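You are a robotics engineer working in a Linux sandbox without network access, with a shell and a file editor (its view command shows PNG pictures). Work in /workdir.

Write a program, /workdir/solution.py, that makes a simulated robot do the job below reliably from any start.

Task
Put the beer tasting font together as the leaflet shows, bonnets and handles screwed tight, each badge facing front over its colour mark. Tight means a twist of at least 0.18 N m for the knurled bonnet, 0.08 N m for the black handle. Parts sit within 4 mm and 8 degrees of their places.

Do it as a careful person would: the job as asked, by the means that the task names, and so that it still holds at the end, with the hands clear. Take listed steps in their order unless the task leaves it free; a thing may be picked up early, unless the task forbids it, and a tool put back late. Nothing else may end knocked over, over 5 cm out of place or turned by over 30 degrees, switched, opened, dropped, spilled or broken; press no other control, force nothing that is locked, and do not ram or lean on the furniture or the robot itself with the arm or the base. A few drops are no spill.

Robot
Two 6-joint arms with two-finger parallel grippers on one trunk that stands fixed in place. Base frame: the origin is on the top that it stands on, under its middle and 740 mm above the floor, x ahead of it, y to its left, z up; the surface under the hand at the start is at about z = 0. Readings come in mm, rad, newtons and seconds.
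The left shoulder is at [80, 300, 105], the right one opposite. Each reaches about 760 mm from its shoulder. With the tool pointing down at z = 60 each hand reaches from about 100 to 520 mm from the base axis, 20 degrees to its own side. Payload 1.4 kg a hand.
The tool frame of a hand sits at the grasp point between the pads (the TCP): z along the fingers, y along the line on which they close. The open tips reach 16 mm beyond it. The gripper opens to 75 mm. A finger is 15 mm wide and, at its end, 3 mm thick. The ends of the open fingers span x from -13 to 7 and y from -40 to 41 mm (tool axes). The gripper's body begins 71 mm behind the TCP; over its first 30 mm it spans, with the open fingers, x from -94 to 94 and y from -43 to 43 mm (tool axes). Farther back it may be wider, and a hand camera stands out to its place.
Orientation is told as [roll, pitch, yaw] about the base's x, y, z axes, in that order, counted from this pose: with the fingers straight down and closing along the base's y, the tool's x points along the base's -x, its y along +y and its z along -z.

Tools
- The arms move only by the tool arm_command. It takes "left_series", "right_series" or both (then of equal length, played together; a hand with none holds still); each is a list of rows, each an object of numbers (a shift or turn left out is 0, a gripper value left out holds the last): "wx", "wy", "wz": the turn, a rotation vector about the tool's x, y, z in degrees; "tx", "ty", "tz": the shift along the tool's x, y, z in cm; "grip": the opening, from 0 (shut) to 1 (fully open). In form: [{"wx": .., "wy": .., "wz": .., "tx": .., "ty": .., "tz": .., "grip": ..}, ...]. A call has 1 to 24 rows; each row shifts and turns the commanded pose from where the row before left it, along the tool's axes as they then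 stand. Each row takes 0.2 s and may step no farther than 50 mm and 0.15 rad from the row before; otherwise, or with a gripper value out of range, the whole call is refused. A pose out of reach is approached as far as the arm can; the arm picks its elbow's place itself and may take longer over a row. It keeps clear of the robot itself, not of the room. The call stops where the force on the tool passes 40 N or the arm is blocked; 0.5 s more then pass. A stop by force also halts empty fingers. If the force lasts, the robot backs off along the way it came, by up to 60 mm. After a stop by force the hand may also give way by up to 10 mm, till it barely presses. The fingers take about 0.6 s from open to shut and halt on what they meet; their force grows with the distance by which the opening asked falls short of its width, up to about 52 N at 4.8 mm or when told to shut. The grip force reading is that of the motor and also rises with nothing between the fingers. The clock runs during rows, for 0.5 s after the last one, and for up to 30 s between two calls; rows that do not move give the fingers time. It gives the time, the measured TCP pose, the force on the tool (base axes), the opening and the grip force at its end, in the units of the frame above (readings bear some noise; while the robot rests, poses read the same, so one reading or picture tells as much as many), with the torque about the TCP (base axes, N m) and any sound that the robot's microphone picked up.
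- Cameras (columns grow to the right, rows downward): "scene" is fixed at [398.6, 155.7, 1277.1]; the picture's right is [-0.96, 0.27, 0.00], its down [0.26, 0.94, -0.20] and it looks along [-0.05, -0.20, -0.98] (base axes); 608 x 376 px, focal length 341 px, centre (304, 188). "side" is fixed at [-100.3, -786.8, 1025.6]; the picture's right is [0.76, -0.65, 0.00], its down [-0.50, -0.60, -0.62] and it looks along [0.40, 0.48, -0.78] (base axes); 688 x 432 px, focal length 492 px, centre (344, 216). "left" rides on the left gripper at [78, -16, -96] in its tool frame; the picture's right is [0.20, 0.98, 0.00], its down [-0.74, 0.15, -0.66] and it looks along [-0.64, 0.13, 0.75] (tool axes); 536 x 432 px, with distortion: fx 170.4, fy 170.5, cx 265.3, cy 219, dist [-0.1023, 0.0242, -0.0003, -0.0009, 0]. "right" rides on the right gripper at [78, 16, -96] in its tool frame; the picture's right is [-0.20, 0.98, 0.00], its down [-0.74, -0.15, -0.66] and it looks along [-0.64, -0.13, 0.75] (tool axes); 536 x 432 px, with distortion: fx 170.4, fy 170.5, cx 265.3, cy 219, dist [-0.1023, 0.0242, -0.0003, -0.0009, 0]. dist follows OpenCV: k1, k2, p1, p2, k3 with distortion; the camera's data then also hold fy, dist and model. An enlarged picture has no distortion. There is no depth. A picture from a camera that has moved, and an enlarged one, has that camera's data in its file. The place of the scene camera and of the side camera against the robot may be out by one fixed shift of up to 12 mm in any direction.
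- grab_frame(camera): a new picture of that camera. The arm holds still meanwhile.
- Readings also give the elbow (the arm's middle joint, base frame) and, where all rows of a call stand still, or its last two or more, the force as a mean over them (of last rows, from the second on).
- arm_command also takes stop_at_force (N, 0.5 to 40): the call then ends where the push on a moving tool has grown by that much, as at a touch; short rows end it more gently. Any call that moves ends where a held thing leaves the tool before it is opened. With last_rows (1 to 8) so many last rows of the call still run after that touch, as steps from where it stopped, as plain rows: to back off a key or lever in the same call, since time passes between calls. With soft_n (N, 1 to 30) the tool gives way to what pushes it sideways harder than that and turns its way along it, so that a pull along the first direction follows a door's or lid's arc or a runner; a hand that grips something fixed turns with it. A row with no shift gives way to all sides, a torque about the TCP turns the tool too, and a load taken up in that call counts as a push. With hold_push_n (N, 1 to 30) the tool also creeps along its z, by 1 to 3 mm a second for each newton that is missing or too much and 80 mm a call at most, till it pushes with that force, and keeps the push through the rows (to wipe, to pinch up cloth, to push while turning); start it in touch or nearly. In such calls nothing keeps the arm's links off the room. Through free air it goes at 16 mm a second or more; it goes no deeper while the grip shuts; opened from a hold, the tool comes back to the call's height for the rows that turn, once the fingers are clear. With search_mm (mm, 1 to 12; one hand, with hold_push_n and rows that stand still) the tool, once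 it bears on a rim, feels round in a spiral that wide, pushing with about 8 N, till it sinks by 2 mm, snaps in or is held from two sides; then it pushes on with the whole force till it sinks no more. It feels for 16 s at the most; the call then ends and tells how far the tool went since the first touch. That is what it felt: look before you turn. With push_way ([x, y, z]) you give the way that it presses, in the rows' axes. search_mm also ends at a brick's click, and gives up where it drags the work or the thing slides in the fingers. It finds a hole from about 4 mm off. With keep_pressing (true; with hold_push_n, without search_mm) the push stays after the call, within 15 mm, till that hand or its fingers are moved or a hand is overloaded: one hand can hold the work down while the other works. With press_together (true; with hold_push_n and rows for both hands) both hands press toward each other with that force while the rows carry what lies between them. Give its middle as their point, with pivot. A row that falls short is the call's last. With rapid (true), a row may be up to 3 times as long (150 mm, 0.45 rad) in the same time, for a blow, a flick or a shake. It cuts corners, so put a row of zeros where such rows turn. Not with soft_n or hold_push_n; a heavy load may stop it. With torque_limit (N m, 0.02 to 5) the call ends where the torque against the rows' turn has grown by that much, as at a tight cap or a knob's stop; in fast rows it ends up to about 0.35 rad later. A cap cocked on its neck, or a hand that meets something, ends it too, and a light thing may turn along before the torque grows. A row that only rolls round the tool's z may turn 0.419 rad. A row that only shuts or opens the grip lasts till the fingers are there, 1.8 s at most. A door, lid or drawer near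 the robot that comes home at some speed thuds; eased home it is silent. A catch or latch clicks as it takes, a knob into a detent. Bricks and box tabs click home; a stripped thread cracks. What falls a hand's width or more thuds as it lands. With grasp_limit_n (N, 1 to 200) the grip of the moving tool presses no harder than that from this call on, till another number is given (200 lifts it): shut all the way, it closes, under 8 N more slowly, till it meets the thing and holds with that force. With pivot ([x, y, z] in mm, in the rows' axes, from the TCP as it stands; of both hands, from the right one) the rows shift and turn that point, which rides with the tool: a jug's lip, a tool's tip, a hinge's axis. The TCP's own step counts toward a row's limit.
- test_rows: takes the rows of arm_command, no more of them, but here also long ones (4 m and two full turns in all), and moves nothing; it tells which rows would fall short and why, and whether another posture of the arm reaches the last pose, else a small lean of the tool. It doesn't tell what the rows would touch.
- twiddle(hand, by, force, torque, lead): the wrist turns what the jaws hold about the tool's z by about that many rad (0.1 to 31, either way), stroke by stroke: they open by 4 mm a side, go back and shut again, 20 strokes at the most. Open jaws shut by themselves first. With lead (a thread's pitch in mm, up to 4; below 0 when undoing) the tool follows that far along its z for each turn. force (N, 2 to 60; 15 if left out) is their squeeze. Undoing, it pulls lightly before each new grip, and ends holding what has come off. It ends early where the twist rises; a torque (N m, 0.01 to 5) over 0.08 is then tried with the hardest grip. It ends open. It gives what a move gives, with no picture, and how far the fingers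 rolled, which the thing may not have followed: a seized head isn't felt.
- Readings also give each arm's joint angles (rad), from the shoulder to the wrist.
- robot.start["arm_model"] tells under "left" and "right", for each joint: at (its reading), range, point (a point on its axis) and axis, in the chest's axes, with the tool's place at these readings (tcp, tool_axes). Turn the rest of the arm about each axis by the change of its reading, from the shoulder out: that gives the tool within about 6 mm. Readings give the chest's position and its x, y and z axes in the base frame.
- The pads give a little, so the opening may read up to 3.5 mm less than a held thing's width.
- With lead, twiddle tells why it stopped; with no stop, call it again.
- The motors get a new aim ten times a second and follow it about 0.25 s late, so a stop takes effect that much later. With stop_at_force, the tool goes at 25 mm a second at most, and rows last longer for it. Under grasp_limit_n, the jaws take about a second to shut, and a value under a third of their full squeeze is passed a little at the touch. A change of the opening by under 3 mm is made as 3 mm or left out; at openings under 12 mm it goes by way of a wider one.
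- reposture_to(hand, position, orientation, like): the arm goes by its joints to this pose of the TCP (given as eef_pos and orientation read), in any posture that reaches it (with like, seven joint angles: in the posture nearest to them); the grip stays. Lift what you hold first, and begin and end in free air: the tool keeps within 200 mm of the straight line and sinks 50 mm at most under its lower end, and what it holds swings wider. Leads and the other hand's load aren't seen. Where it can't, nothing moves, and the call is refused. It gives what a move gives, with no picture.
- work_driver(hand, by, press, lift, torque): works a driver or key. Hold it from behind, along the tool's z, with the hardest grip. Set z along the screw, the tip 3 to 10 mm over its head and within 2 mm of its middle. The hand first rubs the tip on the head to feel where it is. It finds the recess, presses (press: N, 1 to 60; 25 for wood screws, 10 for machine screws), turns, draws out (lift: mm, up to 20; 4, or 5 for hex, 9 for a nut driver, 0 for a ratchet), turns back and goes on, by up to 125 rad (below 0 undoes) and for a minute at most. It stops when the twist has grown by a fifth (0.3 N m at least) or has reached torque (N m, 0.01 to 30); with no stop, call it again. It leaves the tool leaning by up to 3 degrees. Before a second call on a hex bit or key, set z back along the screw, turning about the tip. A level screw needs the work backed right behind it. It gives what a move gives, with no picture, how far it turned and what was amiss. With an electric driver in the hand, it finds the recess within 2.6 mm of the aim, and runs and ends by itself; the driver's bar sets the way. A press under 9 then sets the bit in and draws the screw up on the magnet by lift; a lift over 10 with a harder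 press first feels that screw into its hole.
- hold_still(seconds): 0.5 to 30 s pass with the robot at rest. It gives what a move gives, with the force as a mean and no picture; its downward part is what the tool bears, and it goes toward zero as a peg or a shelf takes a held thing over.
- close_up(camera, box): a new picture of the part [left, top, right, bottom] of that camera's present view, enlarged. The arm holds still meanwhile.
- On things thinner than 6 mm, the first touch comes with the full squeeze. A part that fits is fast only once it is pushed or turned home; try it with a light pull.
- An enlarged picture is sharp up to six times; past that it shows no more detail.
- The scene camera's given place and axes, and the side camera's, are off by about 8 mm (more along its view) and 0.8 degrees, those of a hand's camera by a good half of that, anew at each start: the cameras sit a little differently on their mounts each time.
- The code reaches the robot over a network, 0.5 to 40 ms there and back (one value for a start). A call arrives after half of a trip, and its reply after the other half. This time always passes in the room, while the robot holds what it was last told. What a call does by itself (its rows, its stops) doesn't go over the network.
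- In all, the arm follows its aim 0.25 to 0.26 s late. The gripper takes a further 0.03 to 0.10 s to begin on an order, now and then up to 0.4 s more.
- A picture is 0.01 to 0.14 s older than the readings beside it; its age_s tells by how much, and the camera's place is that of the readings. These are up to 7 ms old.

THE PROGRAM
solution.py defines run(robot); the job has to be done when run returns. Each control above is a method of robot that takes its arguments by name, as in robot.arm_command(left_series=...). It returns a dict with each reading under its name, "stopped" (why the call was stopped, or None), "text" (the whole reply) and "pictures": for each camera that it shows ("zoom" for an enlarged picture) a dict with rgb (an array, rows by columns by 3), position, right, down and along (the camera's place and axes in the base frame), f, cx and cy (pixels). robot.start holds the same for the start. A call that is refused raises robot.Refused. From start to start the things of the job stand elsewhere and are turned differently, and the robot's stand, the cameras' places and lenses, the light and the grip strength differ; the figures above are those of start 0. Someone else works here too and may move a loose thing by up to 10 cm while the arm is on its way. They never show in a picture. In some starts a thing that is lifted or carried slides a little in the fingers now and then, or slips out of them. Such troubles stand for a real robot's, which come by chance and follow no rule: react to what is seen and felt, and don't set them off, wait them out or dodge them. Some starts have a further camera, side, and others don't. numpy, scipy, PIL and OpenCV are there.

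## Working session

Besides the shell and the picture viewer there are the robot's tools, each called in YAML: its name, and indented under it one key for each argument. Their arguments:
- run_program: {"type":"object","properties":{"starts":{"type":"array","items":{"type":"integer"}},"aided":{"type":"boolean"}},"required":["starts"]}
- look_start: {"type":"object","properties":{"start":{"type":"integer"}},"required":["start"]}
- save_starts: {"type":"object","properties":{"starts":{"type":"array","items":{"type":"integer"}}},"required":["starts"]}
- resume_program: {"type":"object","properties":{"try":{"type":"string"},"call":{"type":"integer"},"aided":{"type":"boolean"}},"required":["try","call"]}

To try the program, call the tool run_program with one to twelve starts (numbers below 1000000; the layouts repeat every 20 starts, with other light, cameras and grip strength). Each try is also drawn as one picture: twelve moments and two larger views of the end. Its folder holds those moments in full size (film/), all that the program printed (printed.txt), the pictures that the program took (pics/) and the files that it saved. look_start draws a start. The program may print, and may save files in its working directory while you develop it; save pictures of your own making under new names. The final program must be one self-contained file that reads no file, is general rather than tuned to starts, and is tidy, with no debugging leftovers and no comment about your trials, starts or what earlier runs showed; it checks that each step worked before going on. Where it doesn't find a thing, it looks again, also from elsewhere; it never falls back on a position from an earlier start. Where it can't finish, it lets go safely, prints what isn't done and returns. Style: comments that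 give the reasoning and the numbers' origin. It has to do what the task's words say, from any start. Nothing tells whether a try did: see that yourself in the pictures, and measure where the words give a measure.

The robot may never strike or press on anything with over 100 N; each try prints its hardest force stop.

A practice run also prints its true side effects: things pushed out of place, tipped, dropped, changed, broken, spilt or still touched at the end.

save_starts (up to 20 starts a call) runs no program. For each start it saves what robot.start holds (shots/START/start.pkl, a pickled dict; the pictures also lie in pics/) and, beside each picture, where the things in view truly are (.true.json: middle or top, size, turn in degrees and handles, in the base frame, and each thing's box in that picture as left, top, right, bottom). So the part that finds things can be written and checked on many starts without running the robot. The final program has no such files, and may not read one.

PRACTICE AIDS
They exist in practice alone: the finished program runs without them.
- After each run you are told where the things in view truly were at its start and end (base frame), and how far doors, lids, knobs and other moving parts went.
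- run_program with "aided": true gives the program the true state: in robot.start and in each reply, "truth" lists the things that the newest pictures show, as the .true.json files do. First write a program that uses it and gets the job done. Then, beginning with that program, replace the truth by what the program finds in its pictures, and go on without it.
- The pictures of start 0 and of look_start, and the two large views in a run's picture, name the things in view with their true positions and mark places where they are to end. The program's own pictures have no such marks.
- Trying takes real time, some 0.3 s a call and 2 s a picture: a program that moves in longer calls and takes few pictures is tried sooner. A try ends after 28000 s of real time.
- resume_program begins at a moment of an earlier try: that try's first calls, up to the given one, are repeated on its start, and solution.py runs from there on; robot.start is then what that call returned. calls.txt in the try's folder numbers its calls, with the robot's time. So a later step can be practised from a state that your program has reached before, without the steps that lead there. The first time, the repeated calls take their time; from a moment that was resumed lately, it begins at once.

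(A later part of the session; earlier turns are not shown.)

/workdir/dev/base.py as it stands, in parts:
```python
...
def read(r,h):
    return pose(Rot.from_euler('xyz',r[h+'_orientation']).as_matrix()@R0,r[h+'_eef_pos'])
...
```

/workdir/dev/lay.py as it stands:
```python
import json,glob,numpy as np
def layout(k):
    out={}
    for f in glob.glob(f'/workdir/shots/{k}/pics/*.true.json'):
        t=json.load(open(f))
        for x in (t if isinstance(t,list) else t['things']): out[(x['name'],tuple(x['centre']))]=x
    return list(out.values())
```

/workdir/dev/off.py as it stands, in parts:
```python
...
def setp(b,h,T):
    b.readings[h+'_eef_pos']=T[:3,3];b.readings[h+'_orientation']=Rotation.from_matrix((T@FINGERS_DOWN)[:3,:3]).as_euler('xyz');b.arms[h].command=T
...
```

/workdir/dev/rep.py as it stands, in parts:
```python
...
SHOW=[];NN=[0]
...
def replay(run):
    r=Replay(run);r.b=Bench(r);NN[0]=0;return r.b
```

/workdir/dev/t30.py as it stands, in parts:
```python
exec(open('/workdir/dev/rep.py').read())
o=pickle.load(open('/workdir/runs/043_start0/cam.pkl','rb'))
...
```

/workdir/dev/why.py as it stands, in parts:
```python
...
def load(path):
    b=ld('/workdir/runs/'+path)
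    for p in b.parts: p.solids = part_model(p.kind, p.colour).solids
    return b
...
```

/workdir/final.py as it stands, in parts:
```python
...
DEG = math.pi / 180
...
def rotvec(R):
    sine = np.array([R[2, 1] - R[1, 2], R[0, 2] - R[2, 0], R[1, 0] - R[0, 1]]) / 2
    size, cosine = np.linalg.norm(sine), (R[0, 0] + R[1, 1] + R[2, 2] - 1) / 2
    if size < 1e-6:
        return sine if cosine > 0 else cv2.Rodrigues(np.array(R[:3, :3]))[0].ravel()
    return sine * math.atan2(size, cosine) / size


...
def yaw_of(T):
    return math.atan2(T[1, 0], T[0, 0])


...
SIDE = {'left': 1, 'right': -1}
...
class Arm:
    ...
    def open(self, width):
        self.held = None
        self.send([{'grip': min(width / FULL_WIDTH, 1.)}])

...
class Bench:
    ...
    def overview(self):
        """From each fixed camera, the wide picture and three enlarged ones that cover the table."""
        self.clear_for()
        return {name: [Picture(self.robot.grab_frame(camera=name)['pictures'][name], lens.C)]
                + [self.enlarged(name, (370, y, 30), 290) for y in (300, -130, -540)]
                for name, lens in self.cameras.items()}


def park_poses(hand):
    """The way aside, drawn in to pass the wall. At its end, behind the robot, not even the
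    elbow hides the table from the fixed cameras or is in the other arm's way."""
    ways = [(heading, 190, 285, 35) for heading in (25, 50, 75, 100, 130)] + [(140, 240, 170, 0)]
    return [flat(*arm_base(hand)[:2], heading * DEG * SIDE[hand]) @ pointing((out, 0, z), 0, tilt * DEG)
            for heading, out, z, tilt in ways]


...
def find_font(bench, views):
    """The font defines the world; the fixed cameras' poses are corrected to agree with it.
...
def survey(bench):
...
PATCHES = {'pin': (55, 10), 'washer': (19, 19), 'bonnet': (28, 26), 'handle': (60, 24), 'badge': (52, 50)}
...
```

```bash
cd /workdir; cat src/b_vision.py
```

```text
# ======================================================================== solids
# Things are modelled by a few solids. Each can list the edges that it shows to an eye, tell
# which sight lines it blocks, and give its distance from points. Its "look" weighs red, green
# and blue so that the sum rises from the background to the solid; ANY takes any contrast.

ANY, DARK, WHITE, WARM = (0., 0., 0.), (-1 / 3,) * 3, (0., 0., 1.), (1., 0., -1.)
FLAT_END, NO_END = 'flat', None


def samples(length, gap):
    count = int(np.clip(length / gap, 1, 120))
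    return (np.arange(count) + .5) / count


class Solid:
    """edges() yields points, tangent, outward direction and the number of faces seen there:
    one on an outline, two on a crease. A weight of 0 marks a solid that is not looked for."""

    def __init__(self, look=ANY, weight=1.):
        self.look, self.weight = look, weight

    def hides(self, eye, sights):
        return np.zeros(len(sights), bool)

    def distance(self, points):
        return np.full(len(points), np.inf)

    def measures(self, picture, T, blockers):
        """What it tells other than by edges: offsets (mm), and how they go with a twist."""
        return ()


class Hull(Solid):
    """The convex hull of some corners, grown by a margin. It only blocks the view."""

    def __init__(self, corners, margin=0.):
        super().__init__(weight=0)
        planes = np.unique(ConvexHull(corners).equations.round(5), axis=0)
        self.normals, self.offsets = planes[:, :3], planes[:, 3] - margin

    def hides(self, eye, sights):
        rate = sights @ self.normals.T
        t = -(self.normals @ eye + self.offsets) / np.where(rate == 0, 1e-9, rate)
        return np.where(rate < 0, t, 0).max(1) < np.where(rate >= 0, t, 1).min(1).clip(max=1)

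    def distance(self, points):
        return (points @ self.normals.T + self.offsets).max(1)


class Box(Solid):
    """With face (an outward normal), only the rim of that face is looked for; and only the
    edges that run along the given axes."""

    def __init__(self, corner, opposite, look=ANY, weight=1., face=None, axes=(0, 1, 2)):
        super().__init__(look, weight)
        self.lo, self.hi = np.minimum(corner, opposite) * 1., np.maximum(corner, opposite) * 1.
        self.face, self.axes = face, axes

    def edges(self, eye, gap):
        for a, sb, sc in itertools.product(self.axes, (-1, 1), (-1, 1)):
            along, n1, n2 = np.eye(3)[[a, a - 1, a - 2]] * [[1], [sb], [sc]]
            if self.face is not None and (n1 + n2) @ self.face < .5:
                continue
            start, length = np.where(n1 + n2 > 0, self.hi, self.lo), (self.hi - self.lo)[a]
            points = start + np.outer(samples(length, gap(start + along * length / 2)) * length, along)
            if self.face is None:
                yield points, along, n1 + n2, int((eye - start) @ n1 > 0) + int((eye - start) @ n2 > 0)
            else:
                yield points, along, n1 + n2 - self.face, int((eye - start) @ self.face > 0)

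    def hides(self, eye, sights):
        sights = np.where(sights == 0, 1e-9, sights)
        a, b = (self.lo - eye) / sights, (self.hi - eye) / sights
        return np.minimum(a, b).max(1).clip(min=0) < np.maximum(a, b).min(1).clip(max=1)

    def distance(self, points):
        d = np.maximum(self.lo - points, points - self.hi)
        return np.linalg.norm(np.maximum(d, 0), axis=1) + np.minimum(d.max(1), 0)


class Rod(Solid):
    """A cylinder or cone from a to b. An end is FLAT_END, NO_END (its rim is not looked for)
    or, on a rounded shape, the slope (radius per length) of the cone that carries on."""

    def __init__(self, a, b, r0, r1=None, look=ANY, weight=1., ends=(FLAT_END, FLAT_END), sides=True):
        super().__init__(look, weight)
        self.a, self.b = np.array(a, float), np.array(b, float)
        self.length, self.axis = np.linalg.norm(self.b - self.a), unit(self.b - self.a)
        self.r0, self.r1, self.ends, self.sides = r0, r0 if r1 is None else r1, ends, sides
        self.slope, self.plane = (self.r1 - r0) / self.length, np.array(across(self.axis))

    def edges(self, eye, gap):
        u = self.axis
        for end, centre, r, way in zip(self.ends, (self.a, self.b), (self.r0, self.r1), (-1, 1)):
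            if end is not NO_END:
                radial, tangent = circle(self.plane, r, gap(centre))
                points = centre + r * radial
                this = unit(radial - self.slope * u)
                beyond = way * u if end == FLAT_END else unit(radial - end * u)
                faces = (((eye - points) * this).sum(1) > 0) * 1 + (((eye - points) * beyond).sum(1) > 0)
                yield points, tangent, this + beyond, faces if end == FLAT_END else faces % 2
        height = (eye - self.a) @ u
        out = eye - self.a - height * u
        cosine = (self.r0 + self.slope * height) / max(np.linalg.norm(out), 1e-6)
        if self.sides and abs(cosine) < 1:
            beside = unit(out) @ self.plane[0] * self.plane[1] - unit(out) @ self.plane[1] * self.plane[0]
            for way in (-1, 1):
                radial = cosine * unit(out) + way * math.sqrt(1 - cosine ** 2) * beside
                along, t = u + self.slope * radial, samples(self.length, gap((self.a + self.b) / 2))
                yield self.a + self.r0 * radial + np.outer(t * self.length, along), unit(along), radial, 1

    def hides(self, eye, sights):
        height, rise = (eye - self.a) @ self.axis, sights @ self.axis
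        out, drift = self.plane @ (eye - self.a), sights @ self.plane.T
        ends = np.array([[-height], [self.length - height]]) / np.where(rise == 0, 1e-9, rise)
        t0, t1 = ends.min(0).clip(min=0), ends.max(0).clip(max=1)
        r = self.r0 + self.slope * height - .3
        a = (drift ** 2).sum(1) - (self.slope * rise) ** 2
        b, c = drift @ out - r * self.slope * rise, out @ out - r * r
        t = np.array([t0, t1, np.clip(-b / np.where(a == 0, 1e-9, a), t0, t1)])
        return (t0 < t1) & (((a * t + 2 * b) * t + c).min(0) < 0)

    def distance(self, points):
        height = (points - self.a) @ self.axis
        out = (np.linalg.norm((points - self.a) @ self.plane.T, axis=1)
               - self.r0 - self.slope * np.clip(height, 0, self.length))
        height = np.maximum(-height, height - self.length)
        return np.hypot(np.maximum(out, 0), np.maximum(height, 0)) + np.minimum(np.maximum(out, height), 0)


class Ball(Solid):
    def __init__(self, centre, r, look=ANY, weight=1.):
        super().__init__(look, weight)
        self.centre, self.r = np.array(centre, float), r

    def edges(self, eye, gap):
        u, cosine = unit(eye - self.centre), min(self.r / np.linalg.norm(eye - self.centre), .99)
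        radial, tangent = circle(np.array(across(u)), self.r, gap(self.centre))
        yield self.centre + self.r * (cosine * u + math.sqrt(1 - cosine ** 2) * radial), tangent, radial, 1

    def hides(self, eye, sights):
        t = np.clip(sights @ (self.centre - eye) / (sights ** 2).sum(1), 0, 1)
        return np.linalg.norm(eye + t[:, None] * sights - self.centre, axis=1) < self.r - .3

    def distance(self, points):
        return np.linalg.norm(points - self.centre, axis=1) - self.r


class Ring(Solid):
    """The rim of a round patch or hole on a face with this normal."""

    def __init__(self, centre, normal, r, look=ANY, weight=1.):
        super().__init__(look, weight)
        self.centre, self.normal, self.r = np.array(centre, float), normal, r

    def edges(self, eye, gap):
        radial, tangent = circle(np.array(across(self.normal)), self.r, gap(self.centre))
        yield self.centre + self.r * radial, tangent, radial, int((eye - self.centre) @ self.normal > 0)


class Line(Solid):
    def __init__(self, a, b, outward, look=ANY, weight=1.):
        super().__init__(look, weight)
        self.a, self.b, self.outward = np.array(a, float), np.array(b, float), np.array(outward, float)

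    def edges(self, eye, gap):
        t = samples(np.linalg.norm(self.b - self.a), gap((self.a + self.b) / 2))
        yield self.a + np.outer(t, self.b - self.a), unit(self.b - self.a), self.outward, 1


class Slots(Solid):
    """Slots along x, from -reach to reach, in a face at height z. Where their stripes stop
    tells the lengthwise position, which chrome's many glinting edges leave in doubt."""

    def __init__(self, reach, z, pitch, count):
        super().__init__(weight=0)
        self.reach, self.z, self.pitch = reach, z, pitch
        self.ys = np.arange(0, count * pitch, .5) - count * pitch / 2
        self.wave = np.hanning(len(self.ys)) * np.exp(2j * math.pi * self.ys / pitch) * 4 / len(self.ys)

    def stripes(self, picture, T, xs, blockers):
        """At each of the xs: the stripes' strength, whether the picture reaches there, and the
        share of the width that is hidden."""
        points, eye = apply(T, np.stack(np.broadcast_arrays(xs, self.ys[:, None], self.z), -1)), picture.C[:3, 3]
        local, sights = apply(inv(picture.C), points), (points[::22] - eye).reshape(-1, 3)
        rgb = cv2.remap(picture.blurred(.7), picture.pixels(local).astype(np.float32), None, cv2.INTER_LINEAR)
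        grey = np.log(rgb.mean(2) + 30)
        hidden = np.any([t.hides(eye, sights) for t in blockers], 0).reshape(-1, len(xs)).mean(0)
        return np.abs(self.wave @ (grey - grey.mean(0))), picture.shows(local).all(0), hidden

    def far_off(self, pictures, T, blockers):
        """A shift along x of over 15 mm that covers clearly more stripes, or 0. Only places count
        where a picture has three pixels to a stripe. The bare table gives up to 0.03, slots 0.09
        or more."""
        xs, shifts = np.arange(-240., 241, 2), np.arange(-110., 111, 2)
        line, votes = np.outer(xs, X) + self.z * Z, np.zeros(len(xs))
        for picture in sorted(pictures, key=lambda picture: picture.f):
            strength, shown, hidden = self.stripes(picture, T, xs, blockers)
            one, next_one = (picture.pixels(apply(inv(picture.C) @ T, line + y * Y)) for y in (0, self.pitch))
            sharp = np.linalg.norm(next_one - one, axis=1) > 3
            votes = np.where(shown & sharp & (hidden == 0), np.clip(strength / .06 - 1, -1, 1), votes)
        scores = 2 * (np.abs(xs - shifts[:, None]) < self.reach) @ votes - .1 * np.abs(shifts)
        return shifts[scores.argmax()] if scores.max() > scores[np.abs(shifts) < 15].max() + 10 else 0.

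    def measures(self, picture, T, blockers):
        xs, eye = self.reach + np.arange(-32, 32, .5), picture.C[:3, 3]
        for end in (-1, 1):
            strength, shown, hidden = self.stripes(picture, T, end * xs, blockers)
            if not shown.all() or hidden[22:-22].mean() > .15:
                continue
            # Stripes over 10 mm, against none over the next 10. A true end gives 0.15 to 0.7.
            steps = np.convolve(strength, np.repeat((-1.5, 1), 20) / 20, 'valid')
            if steps.max() > .13:
                point = np.array([end * self.reach, 0, self.z])
                sight = point - apply(inv(T), eye)
                rate = X - Z * sight[0] / sight[2]
                yield end * (xs[steps.argmax() + 20] - self.reach), np.r_[rate, np.cross(point, rate)]


def circle(plane, r, gap):
    t = samples(2 * math.pi * r, gap) * 2 * math.pi
    cos, sin = np.cos(t), np.sin(t)
    return np.column_stack([cos, sin]) @ plane, np.column_stack([-sin, cos]) @ plane


def upright(x, y, z0, z1, r0, r1=None, **how):
    return Rod((x, y, z0), (x, y, z1), r0, r1, **how)


def turned(profile, **how):
    """A rounded convex shape about z, from (height, radius) pairs, flat on top."""
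    slopes = [(b[1] - a[1]) / (b[0] - a[0]) for a, b in zip(profile, profile[1:])]
    return [upright(0, 0, a[0], b[0], a[1], b[1], ends=(NO_END, end), **how)
            for a, b, end in zip(profile, profile[1:], slopes[1:] + [-99.])]


class Thing:
    """Solids with a pose T, all within radius of the point middle (in the thing's axes).
    doubt is the covariance of the twist by which T may be wrong."""

    kind = board = None

    def __init__(self, name, solids, middle, radius, T=None):
        self.name, self.solids, self.middle, self.radius, self.T = name, solids, middle, radius, T
        self.doubt = np.zeros((6, 6))

    def centre(self):
        return apply(self.T, self.middle)

    def distance(self, points):
        local = apply(inv(self.T), points)
        return np.min([solid.distance(local) for solid in self.solids], 0)

    def hides(self, eye, sights):
        hidden = np.zeros(len(sights), bool)
        near = np.flatnonzero(Ball(self.centre(), self.radius).hides(eye, sights))
        if len(near):
            eye, sights = apply(inv(self.T), eye), sights[near] @ self.T[:3, :3]
            hidden[near] = np.any([s.hides(eye, sights) for s in self.solids], 0)
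        return hidden


# ======================================================================== edge fitting

class Picture:
    """A picture with its lens and the pose C of its camera (x right, y down, z ahead)."""

    def __init__(self, data, C=None):
        self.rgb, self.f, self.dist = data['rgb'], data['f'], data.get('dist')
        self.scale = np.array([data['f'], data.get('fy') or data['f']])
        # The given centre counts from the picture's corner, arrays from the first pixel's middle.
        self.centre = np.array([data['cx'], data['cy']]) - .5
        self.size = np.array(self.rgb.shape[1::-1])
        axes = np.column_stack([data['right'], data['down'], data['along']])
        self.C = pose(rotation(rotvec(axes)), data['position']) if C is None else C

    def pixels(self, points):
        """Pixels of points that are given in the camera's axes."""
        xy = points[..., :2] / np.maximum(points[..., 2:], 1e-3)
        if self.dist is not None:
            k1, k2, p1, p2, k3 = self.dist
            r2 = np.minimum((xy ** 2).sum(-1, keepdims=True), 6.)
            xy = xy * (1 + r2 * (k1 + r2 * (k2 + r2 * k3)) + 2 * xy @ [[p2], [p1]]) + r2 * [p2, p1]
        return self.centre + self.scale * xy

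    def shows(self, points, border=3):
        uv = self.pixels(points)
        return (((uv > border) & (uv < self.size - 1 - border)).all(-1)
                & (np.hypot(points[..., 0], points[..., 1]) < 2.4 * points[..., 2]))

    def blurred(self, sigma):
        return cv2.GaussianBlur(self.rgb.astype(np.float32), (0, 0), sigma)

    def gradients(self, sigma):
        """Colour gradients relative to the brightness, so that the light does not matter."""
        image = self.blurred(sigma)
        gain = sigma / (image.mean(2, keepdims=True) + 30)
        return np.stack([np.gradient(image, axis=k) * gain for k in (1, 0)], 2)


FINE_REACH = 4.     # mrad: half a millimetre at the fingers, about how true the models are
# Columns of a table of edge points.
POINT, TANGENT, OUTWARD, LOOK, WEIGHT, SOLID = slice(0, 3), slice(3, 6), slice(6, 9), slice(9, 12), 12, 13


def seen_edges(picture, solids, T, blockers=(), spacing=5):
    """Edge points, spacing pixels apart, that solids at the pose T show in the picture."""
    to_camera = inv(picture.C) @ T
    eye, tables = inv(to_camera)[:3, 3], [np.zeros((0, 14))]

    def gap(point):
        return spacing * math.dist(point, eye) / picture.f

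    for k, solid in enumerate(solids):
        for points, tangent, outward, faces in solid.edges(eye, gap) if solid.weight else ():
            e = np.zeros((len(points), 14))
            e[:, POINT], e[:, TANGENT], e[:, OUTWARD], e[:, WEIGHT], e[:, SOLID] = points, tangent, outward, faces, k
            e[e[:, WEIGHT] == 1, LOOK] = solid.look
            e[:, WEIGHT] = solid.weight * np.array([0, 1, .5])[e[:, WEIGHT].astype(int)]
            tables.append(e)
    e = np.concatenate(tables)
    e = e[(e[:, WEIGHT] > 0) & picture.shows(apply(to_camera, e[:, POINT]))]
    # Sight lines stop 0.6 mm short, or a face that merely ends at an edge would hide it.
    sights = e[:, POINT] - eye - .6 * unit(e[:, POINT] - eye)
    hidden = np.zeros(len(e), bool)
    for k, solid in enumerate(solids):
        hidden |= solid.hides(eye, sights) & (e[:, SOLID] != k)
    for thing in blockers:
        hidden |= thing.hides(picture.C[:3, 3], sights @ T[:3, :3].T)
    return e[~hidden]


def edge_pixels(picture, e, to_camera):
    """Pixel, inward normal and tangent of each edge point."""
    uv, ahead, outside = (picture.pixels(apply(to_camera, e[:, POINT] + .2 * step))
                          for step in (0, e[:, TANGENT], e[:, OUTWARD]))
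    tangent = unit(ahead - uv)
    normal = tangent[:, ::-1] * [-1, 1]
    return uv, normal * np.where((normal * (outside - uv)).sum(1) > 0, -1, 1)[:, None], tangent


def edge_rates(picture, e, to_camera, uv, normal):
    """Pixels that each edge point moves along its normal, per unit of a twist of the model."""
    moved = picture.pixels(apply(to_camera, e[:, None, POINT] + .01 * np.eye(3)))
    rate = ((moved - uv[:, None]) * normal[:, None]).sum(2) / .01
    return np.hstack([rate, np.cross(e[:, POINT], rate)])


def edge_candidates(picture, uv, normal, tangent, look, reach):
    """Offset along the normal and relative contrast of the three best edges near each point."""
    step, image = max(.5, reach / 16), picture.blurred(round(max(.7, reach / 8), 1))
    d = np.arange(-reach - 2 * step, reach + 2.5 * step, step)
    line = uv[:, None] + d[:, None] * normal[:, None]
    profile = sum(cv2.remap(image, (line + side * max(step, 1) * tangent[:, None]).astype(np.float32), None,
                            cv2.INTER_LINEAR, borderMode=cv2.BORDER_REPLICATE) for side in (-1.3, 0, 1.3)) / 3
    slope = (profile[:, 2:] - profile[:, :-2]) / (2 * step)
    strength = np.where(look.any(1)[:, None], (slope * look[:, None]).sum(2), np.linalg.norm(slope, axis=2) / 1.7)
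    a, b, c = strength[:, :-2], strength[:, 1:-1], strength[:, 2:]
    contrast = np.where((b >= a) & (b > c), b / (profile[:, 2:-2].mean(2) + 30), 0)
    offset = d[2:-2] + step * .5 * (a - c) / np.minimum(a - 2 * b + c, -1e-6)
    best = np.argsort(-contrast, 1)[:, :3]
    return np.take_along_axis(offset, best, 1), np.take_along_axis(contrast, best, 1)


class Fit:
    """Moves a model from the pose T by the twist x that lays its edges on the pictures'.

    views pairs each picture with the model's solids, and prior is the covariance of x. reaches
    are the shrinking distances (mrad of view) within which edges are sought. hits counts the
    edge points found and score is their share. all_round is that share with all sides of the
    outline counting alike, so that two parallel lines do not pass for a pin. merit ranks fits:
    an edge point that is missing counts half as much against one as a hit counts for it."""

    def __init__(self, views, T, prior, reaches, blockers=(), start=None):
        self.x = np.zeros(6) if start is None else np.array(start, float)
        self.T, self.cov = T @ twist(self.x), prior
        stiffness = np.linalg.inv(prior)
        for k, reach in enumerate(reaches):
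            if k in (0, len(reaches) // 2):
                edges = [(p, seen_edges(p, solids, self.T, blockers)) for p, solids in views]
            found = [self._search(p, e, reach) for p, e in edges if len(e) > 2]
            if not found:
                self.score = self.all_round = self.hits = self.merit = 0.
                return
            self._step(*map(np.concatenate, zip(*found)), stiffness)
            self.T = T @ twist(self.x)

    def _search(self, picture, e, reach):
        to_camera, reach = inv(picture.C) @ self.T, max(1.5, reach * picture.f / 1000)
        uv, normal, tangent = edge_pixels(picture, e, to_camera)
        side = np.round(np.arctan2(*normal.T) * 4 / math.pi).astype(int) % 8
        return (edge_rates(picture, e, to_camera, uv, normal), e[:, WEIGHT], np.full(len(e), reach), side,
                *edge_candidates(picture, uv, normal, tangent, e[:, LOOK], reach))

    def _step(self, J, weight, reach, side, offsets, contrasts, stiffness):
        """Robust least squares, in which each point takes its likeliest candidate anew.
        A contrast of 0.008 is the cameras' grain; from 0.05 on an edge is plain."""
        d, rows = np.zeros(6), np.arange(len(J))
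        for width in np.outer((.6, .6, .3, .3, .3, .3), reach):
            errors = offsets - (J @ d)[:, None]
            pick = (np.minimum(contrasts, .12) * np.exp(-.5 * (errors / width[:, None]) ** 2)).argmax(1)
            error, contrast = errors[rows, pick], contrasts[rows, pick] - .008
            w = weight * np.clip(contrast / .04, 0, 1) / (4 * width * (1 + (error / width) ** 2)) ** 2
            self.cov = np.linalg.inv(J.T @ (J * w[:, None]) + stiffness)
            d = self.cov @ (J.T @ (offsets[rows, pick] * w) - stiffness @ self.x)
        self.x = untwist(twist(self.x) @ twist(d))
        found = np.clip(contrast / .02, 0, 1) * np.exp(-.5 * (error / np.maximum(.7, reach / 3)) ** 2)
        self.hits = weight @ found
        self.score, self.merit = self.hits / weight.sum(), self.hits - weight.sum() / 3
        evened = weight / (np.bincount(side, weight)[side] + .03 * weight.sum())
        self.all_round = evened @ found / evened.sum()

    def heed(self, measures):
        """Takes in further measures, each good to 1.3 mm."""
        d = np.zeros(6)
        for offset, rate in measures:
            gain = self.cov @ rate / (rate @ self.cov @ rate + 1.3 ** 2)
            d, self.cov = d + gain * (offset - rate @ d), self.cov - np.outer(gain, rate @ self.cov)
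        self.x, self.T = untwist(twist(self.x) @ twist(d)), self.T @ twist(d)


def search(views, T, prior, blockers=(), budget=3000, keep=3):
    """The best Fit, begun from those of many trial poses whose edges match best.

    The trials fill the prior out to 2.7 sigma, most densely where the pictures change most, and
    3 mm at least, by which the play in a joint can shift the view. A narrow picture joins the
    trials only if no wider one from its camera is there."""
    root, seen = np.linalg.cholesky(prior + spread([1.2] * 3, [0] * 3)), []
    for picture, solids in views:
        if not any(p.C is picture.C and p.f < picture.f for p, _ in views):
            e = seen_edges(picture, solids, T, blockers)
            e = e[np.linspace(0, len(e) - 1, min(len(e), 200)).astype(int)]
            if len(e) > 4:
                uv, normal, _ = edge_pixels(picture, e, inv(picture.C) @ T)
                seen.append((picture, e, normal, edge_rates(picture, e, inv(picture.C) @ T, uv, normal)))
    if not seen:
        return Fit(views, T, prior, (FINE_REACH,), blockers)
    rates = np.concatenate([rate * 1000 / picture.f for picture, _, _, rate in seen]) @ root
    squares, ways = np.linalg.eigh(rates.T @ rates / len(rates))
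    motion, step = np.sqrt(squares.clip(min=1e-9)), max(3., 1500 / max(p.f for p, *_ in seen))
    while np.prod(2 * np.floor(2.7 * motion / step) + 1) > 2 * budget:
        step *= 1.1
    trials = lattice(*[(math.floor(2.7 * m / step), 1) for m in motion])
    trials = trials[np.linalg.norm(trials * step / motion, axis=1) < 2.9]
    twists = (trials * step / motion) @ (root @ ways).T
    scores = sum(edge_scores(*view[:3], T, twists, step) for view in seen)
    reaches = np.geomspace(2.5 * step, FINE_REACH, 6)
    fits = [Fit(views, T, prior, reaches, blockers)] if keep > 2 else []
    while len(fits) < keep and np.isfinite(scores.max()):
        fits.append(Fit(views, T, prior, reaches, blockers, twists[scores.argmax()]))
        scores[np.abs(trials - trials[scores.argmax()]).max(1) < 2] = -np.inf
    best = max(fits, key=lambda fit: fit.merit - .5 * fit.x @ np.linalg.solve(prior, fit.x))
    best.heed([m for p, solids in views for solid in solids for m in solid.measures(p, best.T, blockers)])
    return best


def slid(views, fit, blockers, least):
    """Long edges fit nearly as well when they are shifted along x, so shifts of up to 10 cm are
    tried. Returns the one that is clearly better than the fit and scores least, or 0."""
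    prior = spread(4, .7, .7, .003, .003, .003)
    fits = [Fit(views, fit.T @ shift(x), prior, (16, 8, FINE_REACH), blockers) for x in range(-100, 101, 8)]
    best = max(fits, key=lambda other: other.merit)
    better = best.score > max(least, fit.score - .05) and best.merit > 1.15 * fit.merit + 6
    return (inv(fit.T) @ best.T)[0, 3] if better else 0.


def edge_scores(picture, e, normal, T, twists, step):
    """For each twist, the contrast across the edge points, in a picture blurred to the step."""
    gradients = picture.gradients(round(max(1., .7 * step * picture.f / 1000), 1))
    scores = []
    for some in np.array_split(twists, len(twists) // 1000 + 1):
        moved = e[:, POINT] @ Rotation.from_rotvec(some[:, 3:]).as_matrix().transpose(0, 2, 1) + some[:, None, :3]
        uv = picture.pixels(apply(inv(picture.C) @ T, moved)).round().astype(int)
        inside = uv.clip(0, picture.size - 1)
        slope = np.einsum('hnij,ni->hnj', gradients[inside[..., 1], inside[..., 0]], normal)
        strength = np.where(e[:, LOOK].any(1), (slope * e[:, LOOK]).sum(2), .5 * np.abs(slope.mean(2)))
        scores.append((strength.clip(-.03, .1) * (inside == uv).all(2)) @ e[:, WEIGHT])
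    return np.concatenate(scores)
```

```bash
cd /workdir; cat runs/050_start138/pics/008_zoom.json; ls runs | wc -l; ls runs/050_start138; ls shots | wc -l; nproc; cat par; cat dev/rep.py | head -50; grep -ln "find_font" dev/*.py
```

```text
{"position": [278.6, 87.8, 1240.4], "right": [-0.9994, 0.0343, 0.0], "down": [0.0342, 0.9981, -0.0508], "along": [-0.0017, -0.0508, -0.9987], "f": 728.5, "cx": 361.9, "cy": -28.4, "age_s": 0.109}155
calls.txt
film
film.png
pics
printed.txt
solution.py
32
2
#!/bin/bash
export OMP_NUM_THREADS=1 OPENBLAS_NUM_THREADS=1
python $1 0 1 2 3 4 5 6 7 8 9 > /tmp/o1 2>&1 & python $1 10 11 12 13 14 15 16 17 18 19 > /tmp/o2 2>&1; wait; cat /tmp/o1 /tmp/o2
# offline replay of a run's replies, whatever the calls ask
exec(open('/workdir/dev/off.py').read())
import json,traceback
from PIL import Image
def pic(f):
    d=json.load(open(f[:-4]+'.json'));d['rgb']=np.array(Image.open(f).convert('RGB'));return d
class End(BaseException): pass
class Replay:
    class Refused(Exception): pass
    def __init__(s,run):
        s.d=glob.glob(f'/workdir/runs/{run}*')[0];k=int(s.d.split('start')[-1]);s.n=0
        s.start=dict(pickle.load(open(f'/workdir/shots/{k if os.path.exists(f"/workdir/shots/{k}") else k%20}/start.pkl','rb')))
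        s.start['pictures']={f.split('_')[-1][:-4]:pic(f) for f in sorted(glob.glob(s.d+'/pics/000_*.png'),key=lambda f:'side' in f)}
        s.calls=pickle.load(open(s.d+'/calls.pkl','rb')) if os.path.exists(s.d+'/calls.pkl') else None
        s.pics=sorted([f for f in glob.glob(s.d+'/pics/*.png') if '/000_' not in f],key=lambda f:int(f.split('/')[-1].split('_')[0]))
    def __getattr__(s,k):
        def call(**kw):
            if s.calls is None:
                if k=='arm_command':
                    r=dict(s.b.readings);s.b.readings=r
                    for h in SIDE: setp(s.b,h,s.b.arms[h].command)
                    r['stopped']=None;return r
                r={}
            else:
                if s.n>=len(s.calls): raise End
                _,kk,_,r=s.calls[s.n];s.n+=1
                if kk!=k: raise End(f'call {s.n}: {k} asked, {kk} recorded')
            if k in('grab_frame','close_up'):
                if not s.pics: raise End
                r=dict(r,pictures={'zoom' if k=='close_up' else kw['camera']:pic(s.pics.pop(0))})
            return r
        return call
src=open('/workdir/dev/harness.py').read()
exec(src[src.index('def draw'):src.index('NOTES')])
def LOG(*a): print(*a,flush=True)
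def truth(*a): pass
def checkpoint(b): pass
SHOW=[];NN=[0]
def note(self,camera,thing,pictures,fit):
    NN[0]+=1;print(f' #{NN[0]}{thing.name[:3]}{min(fit.score,fit.all_round):.2f}/{fit.hits:.0f}^{np.abs(fit.x[:3]).max():.0f}'.replace('0.','.',1),end='',flush=True)
    if NN[0] in SHOW: cv2.imwrite(f'/tmp/n{NN[0]}.jpg',np.hstack([draw(p,[(thing.solids,fit.T)],self.blockers(thing))[:376] for p in pictures])[...,::-1])
Bench.note=note
def replay(run):
    r=Replay(run);r.b=Bench(r);NN[0]=0;return r.b
dev/final047.py
dev/good045.py
```

```bash
cd /workdir; cat dev/off.py; cat mk; cat > dev/q1.py <<'E'
exec(open('/workdir/dev/rep.py').read())
import sys
SHOW[:]=[1,2]
b=replay(sys.argv[1])
survey(b)
print()
for t in b.things:
    if t.kind not in PATCHES: print(t.name,t.T[:3,3].round(1),round(yaw_of(t.T)/DEG,1))
print(b.cameras.keys())
E
./mk; python dev/q1.py 050_start138; ./mk final >/dev/null
```

```text
import glob,pickle,sys,time,os
exec(''.join(open(f).read() for f in sorted(glob.glob('/workdir/src/*.py'))))
exec(open('/workdir/dev/lay.py').read())
np.set_printoptions(precision=2, suppress=True, linewidth=200)
FONTS=[(442,-125),(427,-139),(408,-250),(421,-143),(438,-167),(468,-143),(378,-94),(365,-88),(436,-45),(409,-162),(396,-79),(387,-67),(448,-147),(439,-55),(460,-140),(452,-12),(440,-55),(429,-142),(335,-81),(430,-118)]
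class Rb: pass
def fake(k):
    r=Rb();r.start=pickle.load(open(f'/workdir/shots/{k}/start.pkl','rb'));b=Bench(r);b.readings=dict(r.start)
    for h in SIDE: setp(b,h,park_poses(h)[-1])
    b.font=font_model();b.put(b.font,flat(*FONTS[k]))
    L=layout(k);g=lambda n:[x for x in L if n in x['name'] and 'board' not in x['name']]
    P=lambda x,d=0:flat(*x['centre'][:2],(x['yaw']+d)*DEG)
    pin=min(g('pin'),key=lambda x:x['centre'][0])
    for m,T in zip(b.boards,(P(pin,90)@shift(75,45),P(g('yellow')[0],90)@shift(0,28))): b.put(m,T)
    for n in ('tray','grid'): b.put(b.all(n)[0],P(g(n)[0]))
    for x in L:
        if 'leaflet' in x['name'] or 'card' in x['name']: b.cards=getattr(b,'cards',[])+[x]
    return b
def parts(b,kind): return [t for t in b.things if t.kind==kind]
def setp(b,h,T):
    b.readings[h+'_eef_pos']=T[:3,3];b.readings[h+'_orientation']=Rotation.from_matrix((T@FINGERS_DOWN)[:3,:3]).as_euler('xyz');b.arms[h].command=T
class Upk(pickle.Unpickler):
    def persistent_load(s,k): return None if k=='robot' else globals()[k]
def ld(p): return Upk(open(p,'rb')).load()
Box.axes = (0, 1, 2)
class Spy: pass
#!/bin/sh
cd /workdir
if [ "$1" = final ]; then python dev/strip.py | grep -v 'UNDEFINED top'; cp final.py solution.py; else cat src/*.py dev/harness.py "$@" > solution.py; fi
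python -m py_compile solution.py
 #1fon.55/256^10 #2fon.29/139^16 #3lea.51/40^97 #4lea.41/23^118 #5par.87/186^1 #6han.36/44^2 #7tra.79/85^1 #8gri.70/87^5
font [ 372.3 -173.5    0. ] 2.4
leaflet [482.8 173.4   0. ] 3.1
leaflet [ 539.4 -468.2    0. ] 0.1
parts board [260.5  89.7   0. ] -12.2
tray [283.1 286.3   0. ] 10.5
grid [ 319.8 -640.7    0. ] -8.1
dict_keys(['scene'])
```

```bash
cd /workdir; python3 - <<'E'
from PIL import Image
a=Image.open('/tmp/n1.jpg');b=Image.open('/tmp/n2.jpg')
W=Image.new('RGB',(1300,376));W.paste(a,(0,0));W.paste(b,(610,0));W.resize((1950,564)).save('/tmp/m.png')
E
ls runs | sed 's/.*start//' | sort -n | uniq -c | wc -l; ls -d runs/*start*8 | head -30
```

```text
81
runs/010_start8
runs/011_start18
runs/036_start18
runs/036_start8
runs/037_start18
runs/037_start8
runs/038_start8
runs/039_start28
runs/041_start68
runs/041_start78
runs/047_start108
runs/047_start118
runs/048_start118
runs/050_start128
runs/050_start138
```

View /tmp/m.png

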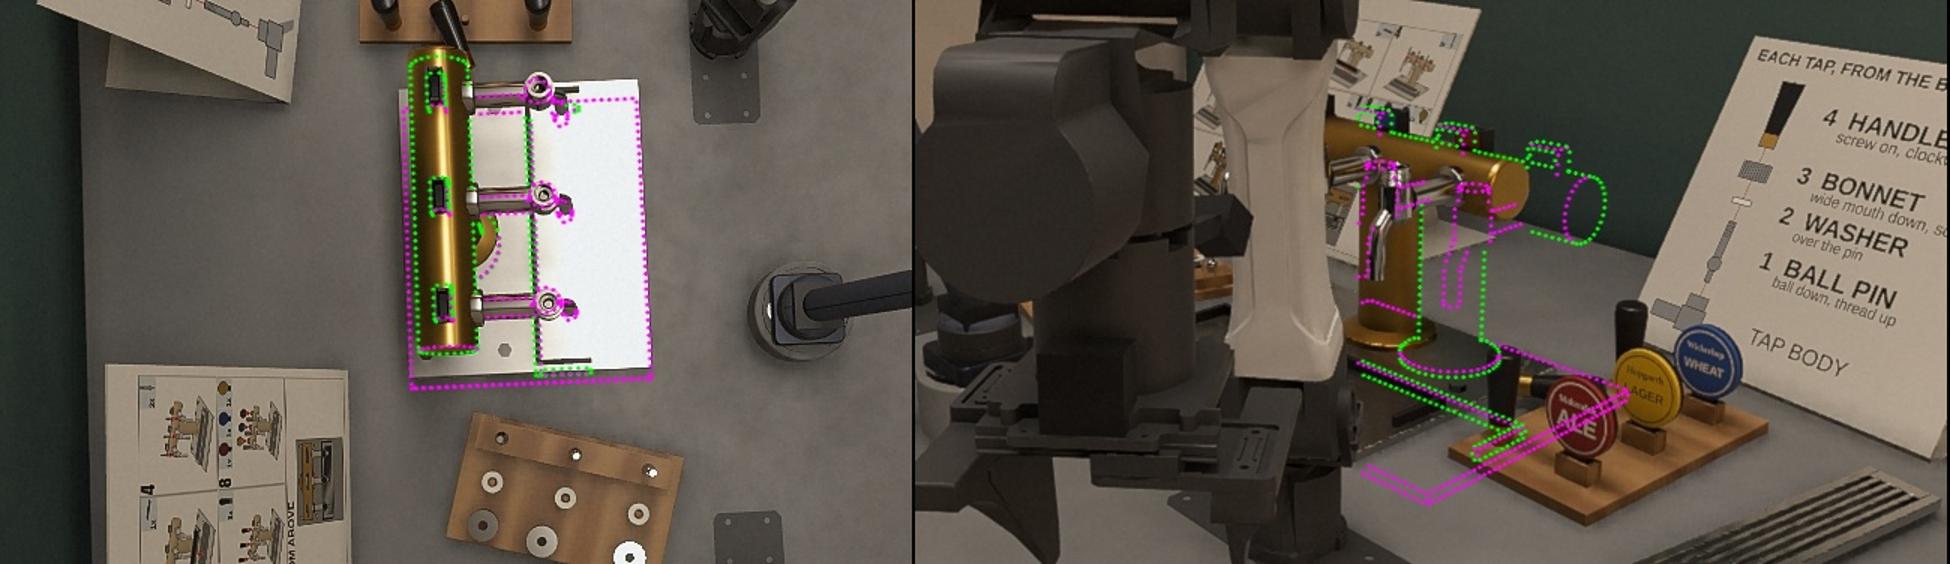

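```bash
cd /workdir; grep -m3 -i "font" runs/041_start78/log.txt runs/048_start118/log.txt runs/037_start18/log.txt | cut -c1-200; grep "'font'\|) font" runs/041_start78/log.txt runs/048_start118/log.txt runs/037_start18/log.txt | head; cat > dev/q1.py <<'E'
exec(open('/workdir/dev/rep.py').read())
import sys
b=replay(sys.argv[1])
_s=search
def search(views,T,*a,**k):
    f=_s(views,T,*a,**k); print('from',T[:3,3].round(0),round(yaw_of(T)/DEG,1),'->',f.T[:3,3].round(0),(rotvec(f.T[:3,:3])/DEG).round(1),round(f.score,2),round(f.hits),round(f.merit)); return f
for h in SIDE: setp(b,h,park_poses(h)[-1])
views=b.overview()
for n,c in b.cameras.items(): print(n,c.C[:3,3])
find_font(b,views)
for n,c in b.cameras.items(): print(n,c.C[:3,3])
E
python dev/q1.py 050_start138; cat runs/050_start138/pics/000_scene.json; echo; cat runs/050_start138/pics/007_scene.json;echo; cat runs/050_start138/pics/009_zoom.json
```

```text
runs/041_start78/log.txt:[12] fit 1 scene font 0.76 347 x [-2.93  8.07  8.46] [-0.    0.23  1.56] sd [1.07 2.31 6.55]
runs/041_start78/log.txt:[12] fit 2 side font 0.80 239 x [-17.28  20.94   4.55] [ 0.02  0.2  -1.87] sd [2.38 2.46 2.64]
runs/041_start78/log.txt:[26] fit 9 left font 0.64 340 x [ -5.48 -42.2   15.74] [-3.13 -0.34 -0.52] sd [0.4  0.69 0.61]
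runs/048_start118/log.txt:[12] fit 1 scene font 0.75 332 x [-3.12  8.21 10.62] [0.07 0.55 1.52] sd [0.78 1.99 7.32]
runs/048_start118/log.txt:[12] fit 2 side font 0.84 450 x [ -4.72 -20.84   0.78] [ 0.15  0.28 -1.42] sd [1.67 1.99 3.16]
runs/048_start118/log.txt:[26] fit 9 left font 0.64 380 x [-13.17 -25.55  15.26] [-3.59  0.12 -1.74] sd [0.38 0.58 0.47]
runs/037_start18/log.txt:[12] fit 1 scene font 0.82 362 x [-2.59 -6.96 -1.16] [ 0.18  0.26 -1.71] sd [1.1  1.87 6.09]
runs/037_start18/log.txt:[12] fit 2 side font 0.87 334 x [ 16.5  -11.14   7.65] [ 0.06  0.01 -0.07] sd [4.07 4.72 4.29]
runs/037_start18/log.txt:[26] fit 9 left font 0.66 393 x [  5.34 -34.02  18.76] [-3.87 -0.7  -0.96] sd [0.31 0.81 0.52]
runs/041_start78/log.txt:[104] ('yellow', 'blue', 'red') font [344.85 -81.84]
runs/048_start118/log.txt:[103] ('yellow', 'blue', 'red') font [ 348.51 -101.  ]
runs/037_start18/log.txt:[92] ('yellow', 'blue', 'red') font [335.16 -92.05]
scene [ 278.6   87.8 1240.4]
side [-409.6 -855.2  443.6]
from [ 375. -168.    0.] 2.0 -> [ 372. -173.   10.] [0.1 0.4 2.4] 0.61 256 116
 #1fon.55/256^10from [ 375. -195.    0.] -50.0 -> [ 374. -195.   -4.] [  0.   -0.1 -49.8] 0.25 109 -37
from [ 375. -195.    0.] -50.0 -> [ 378. -201.  -18.] [ -0.2   0.1 -47.6] 0.28 129 -26
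from [ 435. -138.    0.] -46.0 -> [ 435. -140.   -8.] [  0.   -0.  -45.8] 0.21 61 -36
from [ 435. -138.    0.] -46.0 -> [ 416. -116.    8.] [ -0.1  -0.2 -45.1] 0.27 75 -17
from [ 372. -173.   10.] 2.4 -> [ 368. -174.    2.] [0.2 0.4 1.7] 0.28 117 -22
from [ 372. -173.   10.] 2.4 -> [ 355. -165.    5.] [0.3 0.1 1.7] 0.35 139 7
 #2fon.29/139^16scene [ 270.66   90.17 1229.17]
{"position": [278.6, 87.8, 1240.4], "right": [-0.9994, 0.0343, 0.0], "down": [0.0342, 0.9981, -0.0508], "along": [-0.0017, -0.0508, -0.9987], "f": 308.1, "cx": 304.0, "cy": 188.0, "age_s": 0.047}
{"position": [278.6, 87.8, 1240.4], "right": [-0.9994, 0.0343, 0.0], "down": [0.0342, 0.9981, -0.0508], "along": [-0.0017, -0.0508, -0.9987], "f": 308.1, "cx": 304.0, "cy": 188.0, "age_s": 0.089}
{"position": [278.6, 87.8, 1240.4], "right": [-0.9994, 0.0343, 0.0], "down": [0.0342, 0.9981, -0.0508], "along": [-0.0017, -0.0508, -0.9987], "f": 793.4, "cx": 365.8, "cy": 236.9, "age_s": 0.062}
```

```bash
cd /workdir; cp final.py dev/final050.py; cat dev/lay.py; python - <<'E'
import json
for k in (18,2):
  d=json.load(open(f'/workdir/shots/{k}/pics/000_scene.true.json'))
  print([ (t['name'],t.get('centre')) for t in (d if isinstance(d,list) else d['things']) if 'font' in t['name'] or 'board' in t['name'] or 'tray' in t['name']])
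E
sed -n 1,200p src/a_geom.py | grep -n "class Posture" -A75; grep -h ") font" runs/*/log.txt | wc -l
```

```text
import json,glob,numpy as np
def layout(k):
    out={}
    for f in glob.glob(f'/workdir/shots/{k}/pics/*.true.json'):
        t=json.load(open(f))
        for x in (t if isinstance(t,list) else t['things']): out[(x['name'],tuple(x['centre']))]=x
    return list(out.values())
[('narrow drip tray', [276.0, 374.0, 11.0])]
[('narrow drip tray', [336.0, 164.0, 11.0])]
71
```

```bash
cd /workdir; cat src/d_hand.py | sed -n 1,143p | grep -v "^$" | head -150; grep -n "class Posture\|class Doubts" src/*.py
```

```text
# ======================================================================== the hand's shape
# Tool axes; y counts from a pad's face. Measured in pictures of the gripper: each finger is a
# triangle with a straight edge on the camera's side and a long wing on the other.
FINGER = np.array([[7, 0, 16], [-6, 0, 16], [7, 3.4, 16], [-6, 3.4, 16], [14, 0, -66],
                   [13, 26, -52], [13, 26, -70], [-50, 0, -38], [-50, 12, -38], [-50, 20, -70], [-50, 0, -70]])
WING = np.array([[x, y, z] for x, z in ((-50, -38), (-50, -70), (-90, -63), (-90, -70)) for y in (0, 14)])
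PAD_CORNER = np.array([7., 0., 16.])
FULL_WIDTH = 75.
def hand_solids(width, margin):
    fingers = [Hull((part + [0, width / 2, 0]) * [1, s, 1], margin) for part in (FINGER, WING) for s in (-1, 1)]
    return fingers + [Box((-94, -46, -64), (14, 46, -110), weight=0), upright(-44, 0, -200, -110, 38, weight=0)]
def finger_edges(width, eye):
    """The fingers' outlines as the hand's camera, at eye, sees them against the table."""
    lines = []
    for s in (-1, 1):
        def line(a, b, outward, weight=1.):
            a, b = ((np.array(p) + [0, width / 2, 0]) * [1, s, 1] for p in (a, b))
            lines.append(Line(a, b, np.array(outward) * [1, s, 1], DARK, weight))
        beside = s * eye[1] - width / 2
        line((9.7, 8.1, -18.5), (11.6, 19.45, -48), Y)
        for y in (.6, 1.1):
            line((7, y, 16), (7, y + .3, 16), Z, 2.)
        if beside < -5:
            line((7.1, 3.5, 13.5), (9.4, 6.85, -13.5), Y)
            if width > 10:
                line((-6.2, -.3, 14), (-50.5, 2.2, -38), -Y)
        elif beside > 5 and width > 10:
            line((7, -.75, 14), (15.3, 2.4, -48), -Y)
    return lines
@functools.lru_cache(maxsize=64)
def hand_balls(width, eye):
    """Points with radii that cover the hand and its camera, for keeping clear of things."""
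    balls = []
    for z in (16, 8, 0, -10, -20, -30, -40, -50, -60, -68):
        wing, edge = np.interp(-z, [-16, 38, 52, 63], [-6, -50, -64, -90]), np.interp(-z, [-16, 68], [7, 14])
        thick = np.interp(-z, [-16, 16, 52], [3.4, 7.5, 26])
        for x in np.linspace(wing, edge, int((edge - wing) / 11) + 2):
            outside = min(thick, np.interp(x, [-90, -50, 13], [14, 20, 26]))
            balls += [(x, s * (width / 2 + y), z, 0) for s in (-1, 1) for y in (0, outside)]
    # The wings' tips meet things some millimetres sooner than they seem to.
    balls += [(-87, s * (width / 2 + 7), -61, 9) for s in (-1, 1)]
    balls += [(x, y, -84, 13) for x in np.linspace(-80, 0, 6) for y in (-31, -10, 10, 31)]
    balls += [(-88, y, -67, 8) for y in (-24, -12, 0, 12, 24)]
    balls += [(-44, 0, z, r) for z, r in ((-112, 34), (-140, 36), (-166, 42))]
    # The camera is a cube of 20 mm behind its lens, on a thin bar.
    cube = np.add(eye, [11, 0, -13])
    balls += [(*eye, 4), (*cube, 22)] + [(*(cube + t * ([-13, 0, -122] - cube)), 12) for t in (.28, .48, .7)]
    return np.array(balls)
def find_mount(pictures, widths, nominal):
    """The camera's pose in the tool's axes, from pictures of the fingers at several openings.
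    It is within 13 mm and about half a degree of the nominal one."""
    for picture in pictures:
        picture.C = nominal.copy()
    views = [(p, finger_edges(w, nominal[:3, 3])) for p, w in zip(pictures, widths)]
    fit = search(views, np.eye(4), spread([5.5] * 3, [.003] * 3))
    return inv(fit.T) @ nominal, fit.score
# ======================================================================== the arm's errors
class Doubts:
    """The covariance of a Kalman filter over the errors of both arms and both boards."""
    SLOTS = {'left': slice(0, 30), 'right': slice(30, 60), 'parts board': slice(60, 66), 'handle board': slice(66, 72)}
    def __init__(self):
        self.cov = np.zeros((72, 72))
    def renew(self, name, cov, keep=0.):
        """Of name's errors the share keep stays, and new ones with this covariance are added."""
        shares = np.ones(72)
        shares[self.SLOTS[name]] = keep
        self.cov = self.cov * np.outer(shares, shares)
        self.cov[self.SLOTS[name], self.SLOTS[name]] += cov
    def learn(self, rate, prior, fit):
        """A fit found the twist rate @ errors + others, of covariance prior. Returns the errors."""
        gain = self.cov @ rate.T @ np.linalg.inv(prior)
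        self.cov -= gain @ (prior - fit.cov) @ gain.T
        return {name: gain[slot] @ fit.x for name, slot in self.SLOTS.items()}
class Posture:
    """Where the tool truly is at given joint readings, learnt from sightings of known things.
    x holds the joints' zero errors, the base's and the tool's offsets, the joints' give under
    gravity, and a rest that holds only near the last sighting. Together they reach 20 mm and
    6 degrees; what is left after a few sightings is about a millimetre."""
    ZERO, BASE, TOOL, GIVE, NEAR = slice(0, 6), slice(6, 12), slice(12, 18), slice(18, 24), slice(24, 30)
    NEAR_SIGMA = (.0015, .0015, .0015, .0025, .0025, .0025)
    DOUBT = spread((.015, .015, .02, .04, .04, .05), (15, 15, 8, .02, .02, .015),
                   [1.2] * 3, [.008] * 3, (0, .001, .0015, .005, .005, 0), NEAR_SIGMA)
    BASE_PIVOT = shift(400, 0, 0)
    def __init__(self, hand, doubts):
        self.hand, self.doubts, self.last = hand, doubts, np.zeros(6)
        self.x = np.zeros(30)
        self.x[self.GIVE] = 0, .001, .001, .002, 0, 0
        doubts.renew(hand, self.DOUBT)
    def nearness(self, q):
        return math.exp(-((q - self.last) ** 2).sum() / .5)
    def bent(self, q):
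        load = gravity_torques(*chain(self.hand, q))
        return q + self.x[self.ZERO] + load * self.x[self.GIVE] + self.nearness(q) * self.x[self.NEAR]
    def base(self):
        return self.BASE_PIVOT @ twist(self.x[self.BASE]) @ inv(self.BASE_PIVOT)
    def tool(self, q):
        return self.base() @ chain(self.hand, self.bent(q))[2] @ twist(self.x[self.TOOL])
    def joints(self, T):
        """The readings at which the tool truly is at T."""
        q = want = solve_joints(self.hand, inv(self.base()) @ T @ inv(twist(self.x[self.TOOL])))
        for _ in range(2):
            q = q + want - self.bent(q)
        return q
    def move_to(self, q):
        """Prepares for a sighting at q. Returns the tool's world twist per unit of each error."""
        if not np.array_equal(q, self.last):
            keep = np.ones(30)
            keep[self.NEAR] = self.nearness(q)
            self.x, self.last = self.x * keep, q
            self.doubts.renew(self.hand, spread([0] * 24, self.NEAR_SIGMA) * (1.05 - keep[-1] ** 2), keep)
        points, axes, T = chain(self.hand, self.bent(q))
        J = adjoint(self.base()) @ np.hstack([np.cross(points, axes), axes]).T
        return np.hstack([J, adjoint(self.BASE_PIVOT), adjoint(self.tool(q)), J * gravity_torques(points, axes, T), J])
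src/d_hand.py:73:class Doubts:
src/d_hand.py:95:class Posture:
```

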